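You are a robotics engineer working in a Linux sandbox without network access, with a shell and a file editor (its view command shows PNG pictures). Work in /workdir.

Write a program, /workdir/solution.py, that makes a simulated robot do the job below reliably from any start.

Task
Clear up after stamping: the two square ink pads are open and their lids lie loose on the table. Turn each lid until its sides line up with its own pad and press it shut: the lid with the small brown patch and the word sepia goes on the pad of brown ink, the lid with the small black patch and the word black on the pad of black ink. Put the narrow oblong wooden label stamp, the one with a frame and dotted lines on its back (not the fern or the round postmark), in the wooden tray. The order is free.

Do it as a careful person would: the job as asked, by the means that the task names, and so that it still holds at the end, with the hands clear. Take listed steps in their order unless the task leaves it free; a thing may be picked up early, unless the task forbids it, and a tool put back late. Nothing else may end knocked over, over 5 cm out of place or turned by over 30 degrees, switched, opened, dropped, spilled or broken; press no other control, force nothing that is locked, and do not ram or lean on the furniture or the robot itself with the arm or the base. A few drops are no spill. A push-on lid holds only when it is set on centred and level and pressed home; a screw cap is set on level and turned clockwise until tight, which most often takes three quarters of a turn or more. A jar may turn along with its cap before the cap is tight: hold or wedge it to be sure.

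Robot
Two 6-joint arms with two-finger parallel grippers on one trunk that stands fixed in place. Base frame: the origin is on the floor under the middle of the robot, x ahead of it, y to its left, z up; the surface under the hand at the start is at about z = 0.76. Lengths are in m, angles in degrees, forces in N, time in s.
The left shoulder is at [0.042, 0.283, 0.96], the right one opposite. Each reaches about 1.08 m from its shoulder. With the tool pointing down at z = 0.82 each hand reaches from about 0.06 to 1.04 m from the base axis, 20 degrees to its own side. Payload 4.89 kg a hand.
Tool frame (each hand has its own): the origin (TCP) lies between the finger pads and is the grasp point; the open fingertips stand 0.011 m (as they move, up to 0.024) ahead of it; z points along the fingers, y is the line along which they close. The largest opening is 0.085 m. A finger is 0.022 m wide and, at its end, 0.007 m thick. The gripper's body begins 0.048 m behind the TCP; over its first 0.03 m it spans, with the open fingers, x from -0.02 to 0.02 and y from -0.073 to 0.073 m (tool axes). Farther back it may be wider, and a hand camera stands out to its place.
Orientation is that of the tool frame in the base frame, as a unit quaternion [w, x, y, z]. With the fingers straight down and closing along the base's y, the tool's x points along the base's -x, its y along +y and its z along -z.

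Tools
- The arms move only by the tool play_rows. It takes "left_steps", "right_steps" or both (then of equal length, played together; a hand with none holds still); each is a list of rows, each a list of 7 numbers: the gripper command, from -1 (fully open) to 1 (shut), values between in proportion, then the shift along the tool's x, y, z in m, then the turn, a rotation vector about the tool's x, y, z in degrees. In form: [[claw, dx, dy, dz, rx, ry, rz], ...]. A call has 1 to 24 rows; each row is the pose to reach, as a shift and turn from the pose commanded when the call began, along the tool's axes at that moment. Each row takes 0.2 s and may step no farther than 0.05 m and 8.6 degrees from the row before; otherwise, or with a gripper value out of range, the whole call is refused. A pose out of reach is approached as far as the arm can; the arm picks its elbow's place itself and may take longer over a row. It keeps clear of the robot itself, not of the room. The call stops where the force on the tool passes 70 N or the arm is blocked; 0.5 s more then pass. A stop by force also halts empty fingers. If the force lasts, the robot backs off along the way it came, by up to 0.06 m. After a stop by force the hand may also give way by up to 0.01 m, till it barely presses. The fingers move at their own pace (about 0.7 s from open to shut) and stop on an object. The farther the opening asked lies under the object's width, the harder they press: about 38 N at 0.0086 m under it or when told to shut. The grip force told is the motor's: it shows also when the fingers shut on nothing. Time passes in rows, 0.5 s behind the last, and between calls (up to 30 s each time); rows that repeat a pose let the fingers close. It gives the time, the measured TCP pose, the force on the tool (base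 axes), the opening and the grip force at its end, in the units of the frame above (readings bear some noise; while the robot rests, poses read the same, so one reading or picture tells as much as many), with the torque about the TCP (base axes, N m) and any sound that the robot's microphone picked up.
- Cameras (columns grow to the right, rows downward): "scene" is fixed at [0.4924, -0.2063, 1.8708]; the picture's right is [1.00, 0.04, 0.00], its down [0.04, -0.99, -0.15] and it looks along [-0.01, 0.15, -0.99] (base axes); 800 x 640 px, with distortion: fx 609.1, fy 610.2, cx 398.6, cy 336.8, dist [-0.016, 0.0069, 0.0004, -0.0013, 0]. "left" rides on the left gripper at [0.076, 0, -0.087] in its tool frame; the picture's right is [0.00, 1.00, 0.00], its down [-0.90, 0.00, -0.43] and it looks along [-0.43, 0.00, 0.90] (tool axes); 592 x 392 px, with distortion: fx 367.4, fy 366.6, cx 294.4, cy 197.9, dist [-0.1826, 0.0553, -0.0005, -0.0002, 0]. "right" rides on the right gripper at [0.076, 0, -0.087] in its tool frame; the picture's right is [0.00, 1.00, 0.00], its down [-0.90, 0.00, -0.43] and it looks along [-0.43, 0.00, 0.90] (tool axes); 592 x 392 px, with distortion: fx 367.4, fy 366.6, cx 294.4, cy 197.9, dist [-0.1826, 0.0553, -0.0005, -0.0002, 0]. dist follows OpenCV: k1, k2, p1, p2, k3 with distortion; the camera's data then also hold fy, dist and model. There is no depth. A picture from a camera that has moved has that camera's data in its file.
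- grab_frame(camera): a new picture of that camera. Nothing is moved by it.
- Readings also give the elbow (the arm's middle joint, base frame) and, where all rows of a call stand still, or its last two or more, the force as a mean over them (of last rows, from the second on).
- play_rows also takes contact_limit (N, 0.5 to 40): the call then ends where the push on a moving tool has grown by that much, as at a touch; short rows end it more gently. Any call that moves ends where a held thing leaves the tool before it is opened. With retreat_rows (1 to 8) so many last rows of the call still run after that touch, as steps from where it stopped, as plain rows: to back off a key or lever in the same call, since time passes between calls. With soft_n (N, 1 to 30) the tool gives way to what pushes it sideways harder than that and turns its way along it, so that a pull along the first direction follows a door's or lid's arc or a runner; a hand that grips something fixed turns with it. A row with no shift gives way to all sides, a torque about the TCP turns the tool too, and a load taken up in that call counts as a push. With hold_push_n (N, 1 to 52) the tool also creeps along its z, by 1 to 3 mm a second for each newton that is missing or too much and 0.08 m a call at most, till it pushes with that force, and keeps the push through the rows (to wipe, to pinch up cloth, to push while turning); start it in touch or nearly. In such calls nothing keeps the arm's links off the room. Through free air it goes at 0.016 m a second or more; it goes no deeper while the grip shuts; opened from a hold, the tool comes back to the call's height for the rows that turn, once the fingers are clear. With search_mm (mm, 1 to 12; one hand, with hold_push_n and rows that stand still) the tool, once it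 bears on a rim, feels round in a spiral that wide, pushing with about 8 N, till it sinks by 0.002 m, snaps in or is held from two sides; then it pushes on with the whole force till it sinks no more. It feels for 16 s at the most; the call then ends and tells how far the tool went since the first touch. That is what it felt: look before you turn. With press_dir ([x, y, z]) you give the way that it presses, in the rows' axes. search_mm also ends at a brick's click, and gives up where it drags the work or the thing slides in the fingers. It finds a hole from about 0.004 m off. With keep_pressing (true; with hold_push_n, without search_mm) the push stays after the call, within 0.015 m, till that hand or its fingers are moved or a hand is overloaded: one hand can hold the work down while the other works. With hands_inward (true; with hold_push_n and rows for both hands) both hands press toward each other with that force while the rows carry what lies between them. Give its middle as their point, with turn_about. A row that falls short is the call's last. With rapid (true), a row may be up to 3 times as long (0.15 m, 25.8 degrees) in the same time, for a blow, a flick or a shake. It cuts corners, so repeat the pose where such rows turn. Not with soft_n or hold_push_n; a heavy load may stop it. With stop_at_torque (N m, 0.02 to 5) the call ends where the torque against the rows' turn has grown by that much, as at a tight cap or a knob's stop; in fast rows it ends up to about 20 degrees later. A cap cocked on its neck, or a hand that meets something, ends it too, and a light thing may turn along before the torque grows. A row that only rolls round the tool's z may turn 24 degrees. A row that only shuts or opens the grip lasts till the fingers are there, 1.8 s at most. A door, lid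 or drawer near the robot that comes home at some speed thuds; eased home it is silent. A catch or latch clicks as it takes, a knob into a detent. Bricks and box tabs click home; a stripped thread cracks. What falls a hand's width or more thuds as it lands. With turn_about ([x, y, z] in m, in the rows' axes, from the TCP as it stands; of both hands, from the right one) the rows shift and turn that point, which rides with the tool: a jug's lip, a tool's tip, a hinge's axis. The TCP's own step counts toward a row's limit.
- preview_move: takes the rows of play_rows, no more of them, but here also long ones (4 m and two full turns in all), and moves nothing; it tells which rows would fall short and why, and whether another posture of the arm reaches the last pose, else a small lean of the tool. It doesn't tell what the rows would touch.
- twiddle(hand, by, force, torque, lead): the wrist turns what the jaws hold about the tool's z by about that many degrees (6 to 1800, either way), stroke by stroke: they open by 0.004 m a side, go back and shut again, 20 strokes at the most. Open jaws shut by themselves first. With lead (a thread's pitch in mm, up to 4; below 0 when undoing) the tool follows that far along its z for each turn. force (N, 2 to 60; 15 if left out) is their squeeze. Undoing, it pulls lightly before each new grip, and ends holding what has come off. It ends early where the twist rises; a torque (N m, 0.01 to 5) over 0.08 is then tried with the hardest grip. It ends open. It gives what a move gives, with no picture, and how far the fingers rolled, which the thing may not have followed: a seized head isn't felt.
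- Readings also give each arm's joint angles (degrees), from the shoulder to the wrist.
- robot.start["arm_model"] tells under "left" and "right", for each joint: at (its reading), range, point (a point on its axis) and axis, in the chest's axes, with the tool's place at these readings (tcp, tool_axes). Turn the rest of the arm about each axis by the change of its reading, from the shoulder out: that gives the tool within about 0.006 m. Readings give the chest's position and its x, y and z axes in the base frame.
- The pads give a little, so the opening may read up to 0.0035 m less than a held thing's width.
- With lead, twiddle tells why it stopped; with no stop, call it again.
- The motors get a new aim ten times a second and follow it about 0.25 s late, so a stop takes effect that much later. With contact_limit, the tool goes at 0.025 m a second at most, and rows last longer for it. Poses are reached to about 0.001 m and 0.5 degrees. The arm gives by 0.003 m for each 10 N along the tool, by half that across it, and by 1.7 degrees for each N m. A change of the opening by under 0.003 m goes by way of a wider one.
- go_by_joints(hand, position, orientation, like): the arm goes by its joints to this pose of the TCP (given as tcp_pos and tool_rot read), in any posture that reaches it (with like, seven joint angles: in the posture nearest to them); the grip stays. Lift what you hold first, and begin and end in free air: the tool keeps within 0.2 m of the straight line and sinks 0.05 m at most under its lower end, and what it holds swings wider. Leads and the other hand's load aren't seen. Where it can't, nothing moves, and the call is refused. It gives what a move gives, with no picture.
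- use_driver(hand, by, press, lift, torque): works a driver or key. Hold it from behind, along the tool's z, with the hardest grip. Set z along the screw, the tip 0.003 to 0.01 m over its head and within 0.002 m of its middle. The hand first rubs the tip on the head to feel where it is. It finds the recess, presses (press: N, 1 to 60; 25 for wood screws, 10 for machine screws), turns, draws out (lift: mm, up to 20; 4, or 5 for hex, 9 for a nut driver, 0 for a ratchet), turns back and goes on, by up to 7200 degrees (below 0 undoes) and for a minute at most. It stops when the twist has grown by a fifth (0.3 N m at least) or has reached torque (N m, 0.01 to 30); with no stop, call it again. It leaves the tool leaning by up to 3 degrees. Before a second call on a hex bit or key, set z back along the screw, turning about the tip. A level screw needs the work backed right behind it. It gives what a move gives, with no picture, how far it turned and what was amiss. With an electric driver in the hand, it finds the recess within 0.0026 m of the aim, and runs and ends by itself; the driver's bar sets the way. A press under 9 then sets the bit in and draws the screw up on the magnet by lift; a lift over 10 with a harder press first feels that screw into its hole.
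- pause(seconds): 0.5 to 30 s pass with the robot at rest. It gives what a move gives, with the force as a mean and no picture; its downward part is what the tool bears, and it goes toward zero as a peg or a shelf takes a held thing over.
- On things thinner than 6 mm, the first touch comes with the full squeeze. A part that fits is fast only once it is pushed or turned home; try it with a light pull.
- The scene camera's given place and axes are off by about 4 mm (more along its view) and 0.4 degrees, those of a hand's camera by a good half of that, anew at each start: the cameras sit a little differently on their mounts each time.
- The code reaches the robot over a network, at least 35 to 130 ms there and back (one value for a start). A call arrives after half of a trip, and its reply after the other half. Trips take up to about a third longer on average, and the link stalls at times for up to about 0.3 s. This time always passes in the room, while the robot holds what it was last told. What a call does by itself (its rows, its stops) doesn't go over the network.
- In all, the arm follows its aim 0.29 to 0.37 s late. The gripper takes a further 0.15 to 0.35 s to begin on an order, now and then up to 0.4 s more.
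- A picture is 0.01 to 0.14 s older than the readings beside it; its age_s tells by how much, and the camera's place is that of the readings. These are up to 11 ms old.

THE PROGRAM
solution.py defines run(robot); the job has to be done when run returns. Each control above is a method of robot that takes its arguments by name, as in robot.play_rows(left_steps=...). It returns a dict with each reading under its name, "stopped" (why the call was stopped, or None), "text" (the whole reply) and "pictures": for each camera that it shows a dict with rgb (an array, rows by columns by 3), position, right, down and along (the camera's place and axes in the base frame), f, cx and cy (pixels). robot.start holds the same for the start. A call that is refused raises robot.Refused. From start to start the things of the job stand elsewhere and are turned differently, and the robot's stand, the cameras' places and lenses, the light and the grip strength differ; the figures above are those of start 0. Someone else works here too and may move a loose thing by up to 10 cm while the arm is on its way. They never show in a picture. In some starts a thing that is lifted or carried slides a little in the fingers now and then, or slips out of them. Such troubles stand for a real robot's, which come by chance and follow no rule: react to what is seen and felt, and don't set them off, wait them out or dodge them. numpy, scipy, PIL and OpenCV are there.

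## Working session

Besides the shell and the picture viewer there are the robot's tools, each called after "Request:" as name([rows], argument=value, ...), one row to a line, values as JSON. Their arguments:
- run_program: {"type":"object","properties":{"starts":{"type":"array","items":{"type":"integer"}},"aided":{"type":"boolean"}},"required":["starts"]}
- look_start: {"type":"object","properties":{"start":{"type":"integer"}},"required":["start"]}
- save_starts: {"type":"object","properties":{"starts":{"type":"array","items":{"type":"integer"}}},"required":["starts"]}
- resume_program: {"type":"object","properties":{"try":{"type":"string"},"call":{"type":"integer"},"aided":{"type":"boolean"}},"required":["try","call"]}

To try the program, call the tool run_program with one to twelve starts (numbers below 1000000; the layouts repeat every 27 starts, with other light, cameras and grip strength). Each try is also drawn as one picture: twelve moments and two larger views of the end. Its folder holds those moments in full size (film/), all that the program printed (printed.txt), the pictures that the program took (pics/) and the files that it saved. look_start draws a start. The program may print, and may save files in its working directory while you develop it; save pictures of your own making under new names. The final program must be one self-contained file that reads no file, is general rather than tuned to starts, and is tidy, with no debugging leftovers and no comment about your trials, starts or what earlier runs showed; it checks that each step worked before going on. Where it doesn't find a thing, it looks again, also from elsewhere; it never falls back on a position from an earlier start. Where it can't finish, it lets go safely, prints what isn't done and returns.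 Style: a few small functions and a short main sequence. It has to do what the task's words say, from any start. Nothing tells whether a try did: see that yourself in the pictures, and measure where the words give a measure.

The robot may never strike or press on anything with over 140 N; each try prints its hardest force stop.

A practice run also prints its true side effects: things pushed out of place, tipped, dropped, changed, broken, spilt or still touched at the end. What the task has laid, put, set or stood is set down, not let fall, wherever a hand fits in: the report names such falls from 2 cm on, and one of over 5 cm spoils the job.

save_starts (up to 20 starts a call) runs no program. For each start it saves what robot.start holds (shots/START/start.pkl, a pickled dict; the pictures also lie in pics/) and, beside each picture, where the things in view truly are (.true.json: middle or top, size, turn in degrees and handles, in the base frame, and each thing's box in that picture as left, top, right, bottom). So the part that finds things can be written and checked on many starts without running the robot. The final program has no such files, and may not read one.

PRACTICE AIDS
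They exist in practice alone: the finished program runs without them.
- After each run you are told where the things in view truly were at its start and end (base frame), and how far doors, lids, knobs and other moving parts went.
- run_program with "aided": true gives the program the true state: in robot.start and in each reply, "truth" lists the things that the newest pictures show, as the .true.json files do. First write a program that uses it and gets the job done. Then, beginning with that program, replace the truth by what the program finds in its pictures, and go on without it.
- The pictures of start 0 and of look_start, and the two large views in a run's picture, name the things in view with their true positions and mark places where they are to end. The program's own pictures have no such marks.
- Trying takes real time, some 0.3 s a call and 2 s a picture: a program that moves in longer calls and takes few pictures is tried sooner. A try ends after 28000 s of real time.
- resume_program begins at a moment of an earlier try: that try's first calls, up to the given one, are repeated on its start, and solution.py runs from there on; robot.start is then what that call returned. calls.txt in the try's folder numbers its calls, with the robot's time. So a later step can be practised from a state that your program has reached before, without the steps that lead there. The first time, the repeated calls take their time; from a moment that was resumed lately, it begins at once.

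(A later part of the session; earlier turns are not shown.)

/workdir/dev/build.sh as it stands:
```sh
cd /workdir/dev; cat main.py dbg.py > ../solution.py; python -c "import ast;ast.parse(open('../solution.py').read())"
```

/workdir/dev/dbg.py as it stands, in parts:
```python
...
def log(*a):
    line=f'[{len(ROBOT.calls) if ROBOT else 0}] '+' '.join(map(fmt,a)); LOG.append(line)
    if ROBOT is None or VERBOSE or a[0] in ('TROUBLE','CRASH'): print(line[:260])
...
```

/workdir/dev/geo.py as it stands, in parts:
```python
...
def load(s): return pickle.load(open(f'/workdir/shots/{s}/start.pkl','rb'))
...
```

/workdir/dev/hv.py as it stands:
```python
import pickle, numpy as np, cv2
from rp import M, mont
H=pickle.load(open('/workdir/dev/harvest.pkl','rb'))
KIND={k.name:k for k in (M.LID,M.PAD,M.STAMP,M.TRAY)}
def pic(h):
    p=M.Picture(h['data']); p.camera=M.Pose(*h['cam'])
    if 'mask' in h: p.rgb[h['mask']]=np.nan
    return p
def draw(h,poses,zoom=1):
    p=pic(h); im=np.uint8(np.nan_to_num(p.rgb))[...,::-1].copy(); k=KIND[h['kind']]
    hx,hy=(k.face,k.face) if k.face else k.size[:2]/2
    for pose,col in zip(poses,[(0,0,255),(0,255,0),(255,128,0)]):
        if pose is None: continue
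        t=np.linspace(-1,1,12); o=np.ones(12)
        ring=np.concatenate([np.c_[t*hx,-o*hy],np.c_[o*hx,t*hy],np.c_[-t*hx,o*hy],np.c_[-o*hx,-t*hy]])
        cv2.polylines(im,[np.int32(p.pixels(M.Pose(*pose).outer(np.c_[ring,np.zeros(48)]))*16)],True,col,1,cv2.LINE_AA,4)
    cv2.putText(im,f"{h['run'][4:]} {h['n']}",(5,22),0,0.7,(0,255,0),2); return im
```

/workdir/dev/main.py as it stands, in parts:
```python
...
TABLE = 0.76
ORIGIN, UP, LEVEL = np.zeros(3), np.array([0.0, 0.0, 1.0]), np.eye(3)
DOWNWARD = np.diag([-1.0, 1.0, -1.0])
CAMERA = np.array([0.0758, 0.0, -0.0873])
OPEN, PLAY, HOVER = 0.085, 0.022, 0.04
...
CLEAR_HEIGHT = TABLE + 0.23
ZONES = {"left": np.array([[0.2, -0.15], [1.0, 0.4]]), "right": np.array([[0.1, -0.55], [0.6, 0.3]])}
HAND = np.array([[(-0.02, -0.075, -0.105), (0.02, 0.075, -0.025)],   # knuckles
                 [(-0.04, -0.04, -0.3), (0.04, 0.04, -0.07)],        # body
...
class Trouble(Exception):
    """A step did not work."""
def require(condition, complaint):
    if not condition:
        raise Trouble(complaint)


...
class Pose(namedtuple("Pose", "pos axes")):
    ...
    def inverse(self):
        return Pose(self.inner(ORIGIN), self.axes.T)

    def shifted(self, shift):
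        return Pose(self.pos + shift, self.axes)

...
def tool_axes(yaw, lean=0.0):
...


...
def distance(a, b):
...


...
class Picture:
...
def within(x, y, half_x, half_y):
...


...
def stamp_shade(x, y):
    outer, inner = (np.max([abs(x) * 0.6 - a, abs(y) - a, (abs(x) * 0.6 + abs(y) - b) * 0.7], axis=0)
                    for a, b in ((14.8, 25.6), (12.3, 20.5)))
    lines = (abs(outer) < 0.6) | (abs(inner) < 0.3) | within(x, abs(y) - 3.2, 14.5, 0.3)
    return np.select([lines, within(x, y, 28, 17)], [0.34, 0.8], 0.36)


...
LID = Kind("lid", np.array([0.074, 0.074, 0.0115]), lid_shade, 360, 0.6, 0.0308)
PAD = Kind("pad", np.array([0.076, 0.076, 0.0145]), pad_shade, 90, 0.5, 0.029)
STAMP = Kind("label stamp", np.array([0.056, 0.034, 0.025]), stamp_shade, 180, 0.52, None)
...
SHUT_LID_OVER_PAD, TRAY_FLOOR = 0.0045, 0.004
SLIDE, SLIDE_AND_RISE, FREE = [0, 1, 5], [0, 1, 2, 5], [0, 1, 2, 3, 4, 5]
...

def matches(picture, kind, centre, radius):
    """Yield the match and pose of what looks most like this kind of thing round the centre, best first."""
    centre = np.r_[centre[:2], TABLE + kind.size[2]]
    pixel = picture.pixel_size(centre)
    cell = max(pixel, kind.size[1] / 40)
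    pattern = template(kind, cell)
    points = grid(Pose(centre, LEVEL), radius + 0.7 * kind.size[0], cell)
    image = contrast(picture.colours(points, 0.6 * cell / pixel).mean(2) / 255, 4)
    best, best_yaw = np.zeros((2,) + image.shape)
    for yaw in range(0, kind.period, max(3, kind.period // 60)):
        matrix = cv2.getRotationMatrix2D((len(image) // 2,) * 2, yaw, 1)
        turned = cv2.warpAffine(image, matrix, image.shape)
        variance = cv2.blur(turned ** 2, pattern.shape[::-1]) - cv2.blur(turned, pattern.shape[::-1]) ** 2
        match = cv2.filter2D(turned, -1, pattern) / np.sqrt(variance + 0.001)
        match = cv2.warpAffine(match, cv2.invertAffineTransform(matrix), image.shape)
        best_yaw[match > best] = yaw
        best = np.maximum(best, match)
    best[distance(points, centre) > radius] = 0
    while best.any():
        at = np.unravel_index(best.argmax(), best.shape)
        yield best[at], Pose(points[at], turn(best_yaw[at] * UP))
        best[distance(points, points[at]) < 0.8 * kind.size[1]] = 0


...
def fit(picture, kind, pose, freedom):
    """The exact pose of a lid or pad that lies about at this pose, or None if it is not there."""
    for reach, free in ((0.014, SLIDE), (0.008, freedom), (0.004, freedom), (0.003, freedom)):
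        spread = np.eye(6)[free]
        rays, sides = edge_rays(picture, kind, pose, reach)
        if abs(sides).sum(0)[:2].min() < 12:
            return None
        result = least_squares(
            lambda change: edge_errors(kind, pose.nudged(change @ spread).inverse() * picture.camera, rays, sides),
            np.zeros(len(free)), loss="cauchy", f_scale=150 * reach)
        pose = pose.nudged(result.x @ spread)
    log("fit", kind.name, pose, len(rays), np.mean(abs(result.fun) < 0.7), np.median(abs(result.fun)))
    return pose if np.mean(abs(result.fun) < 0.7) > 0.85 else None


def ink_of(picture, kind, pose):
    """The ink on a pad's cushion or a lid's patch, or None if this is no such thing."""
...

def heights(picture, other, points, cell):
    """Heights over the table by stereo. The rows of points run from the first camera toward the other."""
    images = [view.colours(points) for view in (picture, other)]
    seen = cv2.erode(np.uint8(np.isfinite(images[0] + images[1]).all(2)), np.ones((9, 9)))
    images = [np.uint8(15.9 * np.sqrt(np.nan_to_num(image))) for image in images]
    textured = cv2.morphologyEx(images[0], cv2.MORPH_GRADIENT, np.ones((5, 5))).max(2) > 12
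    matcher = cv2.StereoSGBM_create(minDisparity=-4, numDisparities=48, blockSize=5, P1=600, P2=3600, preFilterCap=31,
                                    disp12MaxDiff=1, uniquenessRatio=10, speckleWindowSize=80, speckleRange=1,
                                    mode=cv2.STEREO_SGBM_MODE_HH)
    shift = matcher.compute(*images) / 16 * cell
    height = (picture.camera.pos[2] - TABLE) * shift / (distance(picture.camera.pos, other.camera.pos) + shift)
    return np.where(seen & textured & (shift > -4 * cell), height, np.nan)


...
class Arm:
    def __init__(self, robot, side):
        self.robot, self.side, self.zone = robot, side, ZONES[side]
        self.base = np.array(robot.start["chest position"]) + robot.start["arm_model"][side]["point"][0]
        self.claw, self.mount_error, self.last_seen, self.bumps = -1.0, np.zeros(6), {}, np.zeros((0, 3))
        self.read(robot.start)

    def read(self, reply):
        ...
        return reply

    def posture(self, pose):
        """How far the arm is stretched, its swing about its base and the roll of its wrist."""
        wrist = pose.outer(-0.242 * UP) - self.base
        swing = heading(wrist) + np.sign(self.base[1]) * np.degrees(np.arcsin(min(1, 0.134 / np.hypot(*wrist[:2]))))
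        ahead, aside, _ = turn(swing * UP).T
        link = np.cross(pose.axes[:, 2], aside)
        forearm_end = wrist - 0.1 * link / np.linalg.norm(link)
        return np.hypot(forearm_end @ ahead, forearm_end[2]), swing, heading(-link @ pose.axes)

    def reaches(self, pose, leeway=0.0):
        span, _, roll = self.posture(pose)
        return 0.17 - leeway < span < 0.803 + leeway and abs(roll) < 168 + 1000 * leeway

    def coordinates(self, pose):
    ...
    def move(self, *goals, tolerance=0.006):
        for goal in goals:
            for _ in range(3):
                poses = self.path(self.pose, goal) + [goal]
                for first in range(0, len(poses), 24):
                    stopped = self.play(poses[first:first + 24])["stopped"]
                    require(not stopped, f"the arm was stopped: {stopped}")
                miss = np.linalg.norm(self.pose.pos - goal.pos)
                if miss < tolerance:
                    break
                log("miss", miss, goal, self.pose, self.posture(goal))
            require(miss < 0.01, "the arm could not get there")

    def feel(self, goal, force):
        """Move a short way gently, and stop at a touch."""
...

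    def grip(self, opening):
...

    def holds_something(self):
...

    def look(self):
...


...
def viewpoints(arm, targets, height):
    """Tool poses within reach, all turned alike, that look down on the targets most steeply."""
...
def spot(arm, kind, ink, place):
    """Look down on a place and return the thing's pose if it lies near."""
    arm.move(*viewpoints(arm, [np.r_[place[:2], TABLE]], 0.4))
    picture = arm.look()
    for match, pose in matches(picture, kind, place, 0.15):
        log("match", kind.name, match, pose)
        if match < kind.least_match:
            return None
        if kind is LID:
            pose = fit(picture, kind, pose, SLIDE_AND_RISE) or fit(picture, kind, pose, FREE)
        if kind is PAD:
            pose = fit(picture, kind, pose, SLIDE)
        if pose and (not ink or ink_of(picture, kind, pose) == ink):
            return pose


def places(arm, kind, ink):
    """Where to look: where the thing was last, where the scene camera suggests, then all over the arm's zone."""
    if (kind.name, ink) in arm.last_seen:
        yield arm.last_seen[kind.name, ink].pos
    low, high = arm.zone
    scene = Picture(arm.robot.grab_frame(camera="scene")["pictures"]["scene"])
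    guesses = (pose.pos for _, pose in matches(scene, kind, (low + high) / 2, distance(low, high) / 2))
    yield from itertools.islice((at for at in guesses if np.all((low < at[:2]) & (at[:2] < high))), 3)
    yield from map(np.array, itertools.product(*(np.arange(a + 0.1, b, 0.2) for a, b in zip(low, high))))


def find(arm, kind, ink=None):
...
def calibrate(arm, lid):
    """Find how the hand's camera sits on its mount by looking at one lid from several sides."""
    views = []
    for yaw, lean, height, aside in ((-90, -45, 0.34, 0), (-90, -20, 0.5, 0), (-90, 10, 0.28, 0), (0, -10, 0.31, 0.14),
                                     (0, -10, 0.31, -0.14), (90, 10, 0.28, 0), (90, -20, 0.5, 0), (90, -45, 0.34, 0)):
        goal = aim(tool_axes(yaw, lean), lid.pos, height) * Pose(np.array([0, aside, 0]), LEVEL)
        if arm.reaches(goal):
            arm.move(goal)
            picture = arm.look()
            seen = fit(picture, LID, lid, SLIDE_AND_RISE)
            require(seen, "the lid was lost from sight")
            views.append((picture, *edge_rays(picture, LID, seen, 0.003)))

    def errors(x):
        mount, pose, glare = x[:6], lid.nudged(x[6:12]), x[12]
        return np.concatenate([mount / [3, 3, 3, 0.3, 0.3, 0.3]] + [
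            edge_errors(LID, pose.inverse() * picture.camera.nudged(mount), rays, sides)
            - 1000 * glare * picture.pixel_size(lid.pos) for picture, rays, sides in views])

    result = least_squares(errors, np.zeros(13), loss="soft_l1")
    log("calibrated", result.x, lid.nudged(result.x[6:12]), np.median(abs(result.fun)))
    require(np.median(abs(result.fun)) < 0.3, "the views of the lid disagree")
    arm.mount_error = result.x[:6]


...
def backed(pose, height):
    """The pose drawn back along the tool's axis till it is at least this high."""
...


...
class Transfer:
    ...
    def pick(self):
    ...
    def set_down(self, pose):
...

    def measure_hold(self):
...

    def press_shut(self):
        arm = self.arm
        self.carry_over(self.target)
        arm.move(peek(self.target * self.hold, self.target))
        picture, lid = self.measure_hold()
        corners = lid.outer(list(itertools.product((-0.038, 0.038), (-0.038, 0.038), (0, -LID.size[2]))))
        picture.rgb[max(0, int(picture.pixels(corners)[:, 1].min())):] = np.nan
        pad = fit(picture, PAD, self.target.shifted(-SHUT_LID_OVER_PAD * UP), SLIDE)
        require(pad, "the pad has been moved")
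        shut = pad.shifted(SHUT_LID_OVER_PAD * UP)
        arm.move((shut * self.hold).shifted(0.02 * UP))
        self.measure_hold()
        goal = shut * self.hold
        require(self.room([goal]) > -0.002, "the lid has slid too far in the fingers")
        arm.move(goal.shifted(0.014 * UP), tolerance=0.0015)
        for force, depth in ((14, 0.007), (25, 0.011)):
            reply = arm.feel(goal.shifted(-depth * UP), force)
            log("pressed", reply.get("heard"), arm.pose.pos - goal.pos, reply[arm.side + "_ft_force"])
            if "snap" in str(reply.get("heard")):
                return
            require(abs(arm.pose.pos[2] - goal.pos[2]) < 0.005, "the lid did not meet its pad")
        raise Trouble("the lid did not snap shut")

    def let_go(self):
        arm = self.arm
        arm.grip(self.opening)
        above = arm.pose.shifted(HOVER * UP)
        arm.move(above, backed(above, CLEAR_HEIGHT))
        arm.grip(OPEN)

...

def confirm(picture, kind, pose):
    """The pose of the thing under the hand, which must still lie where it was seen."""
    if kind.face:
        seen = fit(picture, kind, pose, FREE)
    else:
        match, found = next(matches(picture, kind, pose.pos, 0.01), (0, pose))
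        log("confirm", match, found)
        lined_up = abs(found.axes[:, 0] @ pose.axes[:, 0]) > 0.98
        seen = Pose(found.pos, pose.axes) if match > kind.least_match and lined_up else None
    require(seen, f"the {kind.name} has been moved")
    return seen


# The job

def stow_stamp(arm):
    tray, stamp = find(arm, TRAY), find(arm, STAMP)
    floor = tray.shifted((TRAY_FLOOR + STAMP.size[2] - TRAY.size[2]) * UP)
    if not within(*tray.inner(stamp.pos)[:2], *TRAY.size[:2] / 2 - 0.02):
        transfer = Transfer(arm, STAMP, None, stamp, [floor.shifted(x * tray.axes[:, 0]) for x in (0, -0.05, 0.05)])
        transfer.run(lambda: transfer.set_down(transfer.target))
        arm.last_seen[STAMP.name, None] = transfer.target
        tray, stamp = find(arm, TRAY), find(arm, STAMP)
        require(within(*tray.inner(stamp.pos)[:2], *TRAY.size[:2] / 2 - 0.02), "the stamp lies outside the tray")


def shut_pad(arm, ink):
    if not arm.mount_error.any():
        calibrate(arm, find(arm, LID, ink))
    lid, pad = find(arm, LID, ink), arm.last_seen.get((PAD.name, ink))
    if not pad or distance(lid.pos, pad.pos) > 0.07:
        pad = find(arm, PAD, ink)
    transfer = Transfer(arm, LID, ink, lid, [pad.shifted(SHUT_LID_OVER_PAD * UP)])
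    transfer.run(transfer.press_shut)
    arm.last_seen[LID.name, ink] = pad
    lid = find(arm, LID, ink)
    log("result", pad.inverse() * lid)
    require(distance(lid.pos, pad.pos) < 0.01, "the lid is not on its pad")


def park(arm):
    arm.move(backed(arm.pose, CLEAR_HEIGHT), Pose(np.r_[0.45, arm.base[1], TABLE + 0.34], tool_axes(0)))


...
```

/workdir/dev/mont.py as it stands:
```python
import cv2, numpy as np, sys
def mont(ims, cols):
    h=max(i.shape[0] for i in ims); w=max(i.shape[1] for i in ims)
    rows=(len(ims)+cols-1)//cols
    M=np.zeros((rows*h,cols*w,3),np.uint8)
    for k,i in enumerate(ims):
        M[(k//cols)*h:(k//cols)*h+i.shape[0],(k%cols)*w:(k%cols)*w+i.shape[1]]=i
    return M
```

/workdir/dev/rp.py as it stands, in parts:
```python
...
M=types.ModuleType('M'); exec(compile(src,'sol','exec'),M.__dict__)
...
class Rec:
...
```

View /workdir/dev/m0.png

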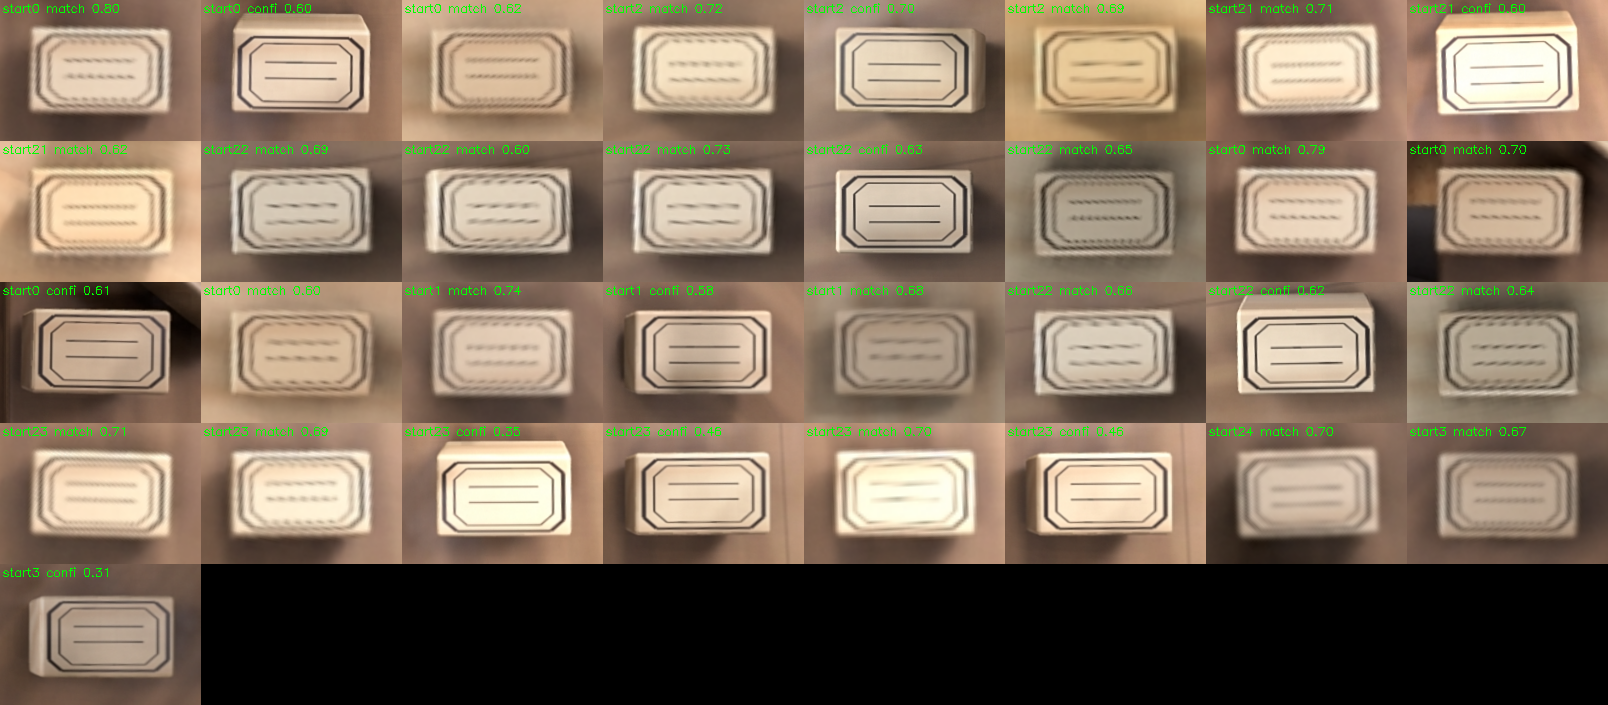

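```bash
cd /workdir/dev && cat > t7.py <<'EOF'
from rp import *
C=pickle.load(open('stampcases.pkl','rb'))
def P(d,cam): p=M.Picture(d); p.camera=M.Pose(*cam); return p
def mk(s,out,ink,sx=1,so=1):
    def shade(x,y):
        X,Y=x/s/sx,y/s
        outer, inner = (np.max([abs(X) * 0.6 - a, abs(Y) - a, (abs(X) * 0.6 + abs(Y) - b) * 0.7], axis=0) for a, b in ((14.8, 25.6), (12.3, 20.5)))
        lines = (abs(outer) < 0.6) | (abs(inner) < 0.3) | M.within(X, abs(Y) - 3.2, 14.5, 0.3)
        return np.select([lines, M.within(x, y, 28*so, 17*so)], [ink, 0.8], out)
    return M.STAMP._replace(shade=shade)
for par in [(1,.36,.34,1,1),(.975,.36,.34,1,1),(.975,.36,.34,1,.98),(.96,.36,.34,1,.98),(.975,.45,.34,1,.98),(.975,.36,.2,1,.98),(.975,.45,.2,1,.98),(.975,.55,.2,1,.98),(.975,.45,.2,1.015,.98),(.975,.45,.2,.985,.98)]:
    K=mk(*par); far=[];near=[]
    for name,n,w,d,cam,c,yaw,sc in C:
        m=next(M.matches(P(d,cam),K,c,0.008))[0]; (near if w=='confi' else far).append(m)
    print(par,'far',np.round([min(far),np.percentile(far,20),np.mean(far)],3),'near',np.round([min(near),np.mean(near)],3),flush=True)
EOF
time python t7.py
```

```text
(1, 0.36, 0.34, 1, 1) far [0.601 0.691 0.718] near [0.32  0.563]
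(0.975, 0.36, 0.34, 1, 1) far [0.624 0.655 0.732] near [0.422 0.636]
(0.975, 0.36, 0.34, 1, 0.98) far [0.605 0.664 0.758] near [0.483 0.677]
(0.96, 0.36, 0.34, 1, 0.98) far [0.52  0.584 0.721] near [0.379 0.652]
(0.975, 0.45, 0.34, 1, 0.98) far [0.609 0.674 0.721] near [0.472 0.665]
(0.975, 0.36, 0.2, 1, 0.98) far [0.609 0.671 0.718] near [0.466 0.661]
(0.975, 0.45, 0.2, 1, 0.98) far [0.517 0.608 0.642] near [0.435 0.62 ]
(0.975, 0.55, 0.2, 1, 0.98) far [0.397 0.452 0.519] near [0.379 0.549]
(0.975, 0.45, 0.2, 1.015, 0.98) far [0.514 0.575 0.649] near [0.354 0.6  ]
(0.975, 0.45, 0.2, 0.985, 0.98) far [0.503 0.562 0.605] near [0.343 0.588]
real	1m23.412s
user	1m18.240s
sys	0m4.076s
```

```bash
cd /workdir/dev && python - <<'EOF'
s=open('main.py').read()
def rep(a,b):
    global s
    assert s.count(a)==1,(s.count(a),a); s=s.replace(a,b)
rep("((14.8, 25.6), (12.3, 20.5))","((14.6, 25.2), (12.1, 20.2))")
rep("within(x, abs(y) - 3.2, 14.5, 0.3)","within(x, abs(y) - 3.15, 14.3, 0.3)")
rep("within(x, y, 28, 17)]","within(x, y, 27.5, 16.7)]")
rep("abs(sides).sum(0)[:2].min() < 12","abs(sides).sum(0)[:2].min() < 8")
rep("def matches(picture, kind, centre, radius):","def matches(picture, kind, centre, radius, rise=0.0):")
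rep("centre = np.r_[centre[:2], TABLE + kind.size[2]]","centre = np.r_[centre[:2], TABLE + kind.size[2] + rise]")
# locate / confirm next to the picture functions
a=s.index('def confirm('); b=s.index('# The job')
s=s[:a]+s[b:]
rep('''def heights(picture''','''def locate(picture, kind, ink, place, radius):
    """The pose of such a thing near the place, or None."""
    for match, pose in matches(picture, kind, place, radius):
        log("match", kind.name, match, pose)
        if match < kind.least_match:
            return None
        if kind is LID:
            pose = fit(picture, kind, pose, SLIDE_AND_RISE) or fit(picture, kind, pose, FREE)
        if kind is PAD:
            pose = fit(picture, kind, pose, SLIDE)
        if pose and (not ink or ink_of(picture, kind, pose) == ink):
            return pose


def confirm(picture, kind, pose):
    """The pose of the thing close under the hand, which must still lie where it was seen."""
    if kind.face:
        seen = fit(picture, kind, pose, FREE)
    else:
        match, found = max((next(matches(picture, kind, pose.pos, 0.015, rise), (0, pose))
                            for rise in np.linspace(-0.009, 0.009, 7)), key=lambda option: option[0])
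        log("confirm", match, found)
        lined_up = abs(found.axes[:, 0] @ pose.axes[:, 0]) > 0.98
        seen = Pose(np.r_[found.pos[:2], pose.pos[2]], pose.axes) if match > 0.45 and lined_up else None
    require(seen, f"the {kind.name} has been moved")
    return seen


def heights(picture''')
a=s.index('    picture = arm.look()\n    for match, pose in matches(picture, kind, place, 0.15)'); b=s.index('def places(')
s=s[:a]+'    return locate(arm.look(), kind, ink, place, 0.15)\n\n\n'+s[b:]
rep("seen = fit(picture, LID, lid, SLIDE_AND_RISE)","seen = locate(picture, LID, None, lid.pos, 0.025)")
# blocked wrist places
rep("CAMERA = np.array([0.0758, 0.0, -0.0873])","CAMERA, WRIST = np.array([0.0758, 0.0, -0.0873]), np.array([0.0, 0.0, -0.242])")
rep("pose.outer(-0.242 * UP) - self.base","pose.outer(WRIST) - self.base")
rep('''        self.claw, self.mount_error, self.last_seen, self.bumps = -1.0, np.zeros(6), {}, np.zeros((0, 3))
''','''        self.claw, self.mount_error, self.last_seen = -1.0, np.zeros(6), {}
        self.bumps, self.barred = np.zeros((0, 3)), []  # where the fingers met something; where the wrist cannot go
''')
rep('''        return 0.17 - leeway < span < 0.803 + leeway and abs(roll) < 168 + 1000 * leeway
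''','''        return (0.17 - leeway < span < 0.803 + leeway and abs(roll) < 168 + 1000 * leeway
                and all(distance(pose.outer(WRIST), place) > 0.08 for place in self.barred))
''')
rep('''            require(miss < 0.01, "the arm could not get there")
''','''            if miss > 0.01:
                self.barred.append(goal.outer(WRIST))
                raise Trouble("the arm could not get there")
''')
a=s.index('    def let_go(self)'); b=s.index('# The job')
s=s[:a]+'''    def put_back(self):
        """Set the thing down where it came from or, failing that, right under the hand."""
        try:
            self.set_down(self.source)
        except Trouble:
            self.arm.feel(self.arm.pose.shifted((TABLE - self.arm.pose.pos[2]) * UP), 5)

    def let_go(self):
        arm = self.arm
        arm.grip(self.opening)
        above = arm.pose.shifted(HOVER * UP)
        arm.move(above, backed(above, CLEAR_HEIGHT))
        arm.grip(OPEN)

    def run(self, deliver):
        """Pick the thing up, deliver it and draw the hand back."""
        arm = self.arm
        try:
            self.pick()
            deliver()
        except Trouble as trouble:
            log("abandon", trouble)
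            if arm.holds_something():
                self.put_back()
            raise
        finally:
            arm.last_seen[self.key] = arm.pose * self.hold.inverse()
            self.let_go()


'''+s[b:]
rep('''        arm.last_seen[STAMP.name, None] = transfer.target
''','')
rep('''    arm.last_seen[LID.name, ink] = pad
    lid = find(arm, LID, ink)
    log("result", pad.inverse() * lid)
    require(distance(lid.pos, pad.pos) < 0.01, "the lid is not on its pad")
''','''    lid = fit(arm.look(), LID, transfer.target, FREE)
    log("result", lid and transfer.target.inverse() * lid)
    require(lid and np.linalg.norm(lid.pos - transfer.target.pos) < 0.006, "the lid did not stay on its pad")
''')
rep('''        require(pad, "the pad has been moved")
        shut = pad.shifted(SHUT_LID_OVER_PAD * UP)
        arm.move((shut * self.hold).shifted(0.02 * UP))
        self.measure_hold()
        goal = shut * self.hold
''','''        require(pad, "the pad has been moved")
        self.target = pad.shifted(SHUT_LID_OVER_PAD * UP)
        arm.move((self.target * self.hold).shifted(0.02 * UP))
        self.measure_hold()
        goal = self.target * self.hold
''')
rep('''Pose(np.r_[0.45, arm.base[1], TABLE + 0.34], tool_axes(0)))''','''Pose(np.r_[PARKING[arm.side], TABLE + 0.34], tool_axes(0)))''')
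rep('''HAND = np.array''','''PARKING = {"left": (0.42, 0.58), "right": (0.45, -0.42)}
HAND = np.array''')
open('main.py','w').write(s)
EOF
cat > t8.py <<'EOF'
from hv import *
from rp import Rec
for h in H:
    if h['what']=='confirm' and h['kind']=='label stamp':
        try: M.confirm(pic(h),M.STAMP,M.Pose(*h['pose']))
        except M.Trouble as e: print(e)
R=Rec('011_start3')
for side in ('left','right'):
    a=M.Arm(R,side); lo,hi=a.zone
    for x in np.arange(lo[0],hi[0]+.01,0.1):
        row=''
        for y in np.arange(lo[1],hi[1]+.01,0.05):
            try: M.viewpoints(a,[np.r_[x,y,.76]],0.4); row+='.'
            except M.Trouble: row+='X'
        print(side,round(x,2),row)
EOF
python t8.py
```

```text
[0] confirm 0.206 (0.3235 -0.1417 0.7910 | 90.0 0.0 0.0)
the label stamp has been moved
[0] confirm 0.694 (0.2662 -0.1721 0.7820 | 0.0 0.0 0.0)
[0] confirm 0.735 (0.3865 -0.0765 0.7820 | 42.0 0.0 0.0)
[0] confirm 0.694 (0.3977 -0.0791 0.7850 | 99.0 0.0 0.0)
[0] confirm 0.134 (0.3706 -0.0002 0.7850 | 147.0 0.0 0.0)
the label stamp has been moved
[0] confirm 0.644 (0.4181 -0.0440 0.7820 | 3.0 0.0 0.0)
[0] confirm 0.743 (0.4172 -0.0450 0.7820 | 3.0 0.0 0.0)
[0] confirm 0.770 (0.4167 -0.0452 0.7820 | 3.0 0.0 0.0)
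[0] confirm 0.783 (0.4167 -0.0452 0.7820 | 3.0 0.0 0.0)
[0] confirm 0.599 (0.3542 -0.0184 0.7820 | 138.0 0.0 0.0)
[0] confirm 0.604 (0.3542 -0.0184 0.7820 | 138.0 0.0 0.0)
[0] confirm 0.584 (0.3542 -0.0184 0.7820 | 138.0 0.0 0.0)
[0] confirm 0.577 (0.3542 -0.0184 0.7820 | 138.0 0.0 0.0)
[0] confirm 0.635 (0.3542 -0.0184 0.7820 | 138.0 0.0 0.0)
left 0.2 ............
left 0.3 ............
left 0.4 ............
left 0.5 ............
left 0.6 ............
left 0.7 ............
left 0.8 ............
left 0.9 ............
left 1.0 ............
right 0.1 ..................
right 0.2 ..................
right 0.3 ..................
right 0.4 ..................
right 0.5 ..................
right 0.6 ..................
```

```bash
cd /workdir && sh dev/build.sh && cp dev/main.py dev/main_012.py
```

```text
(no output)
```

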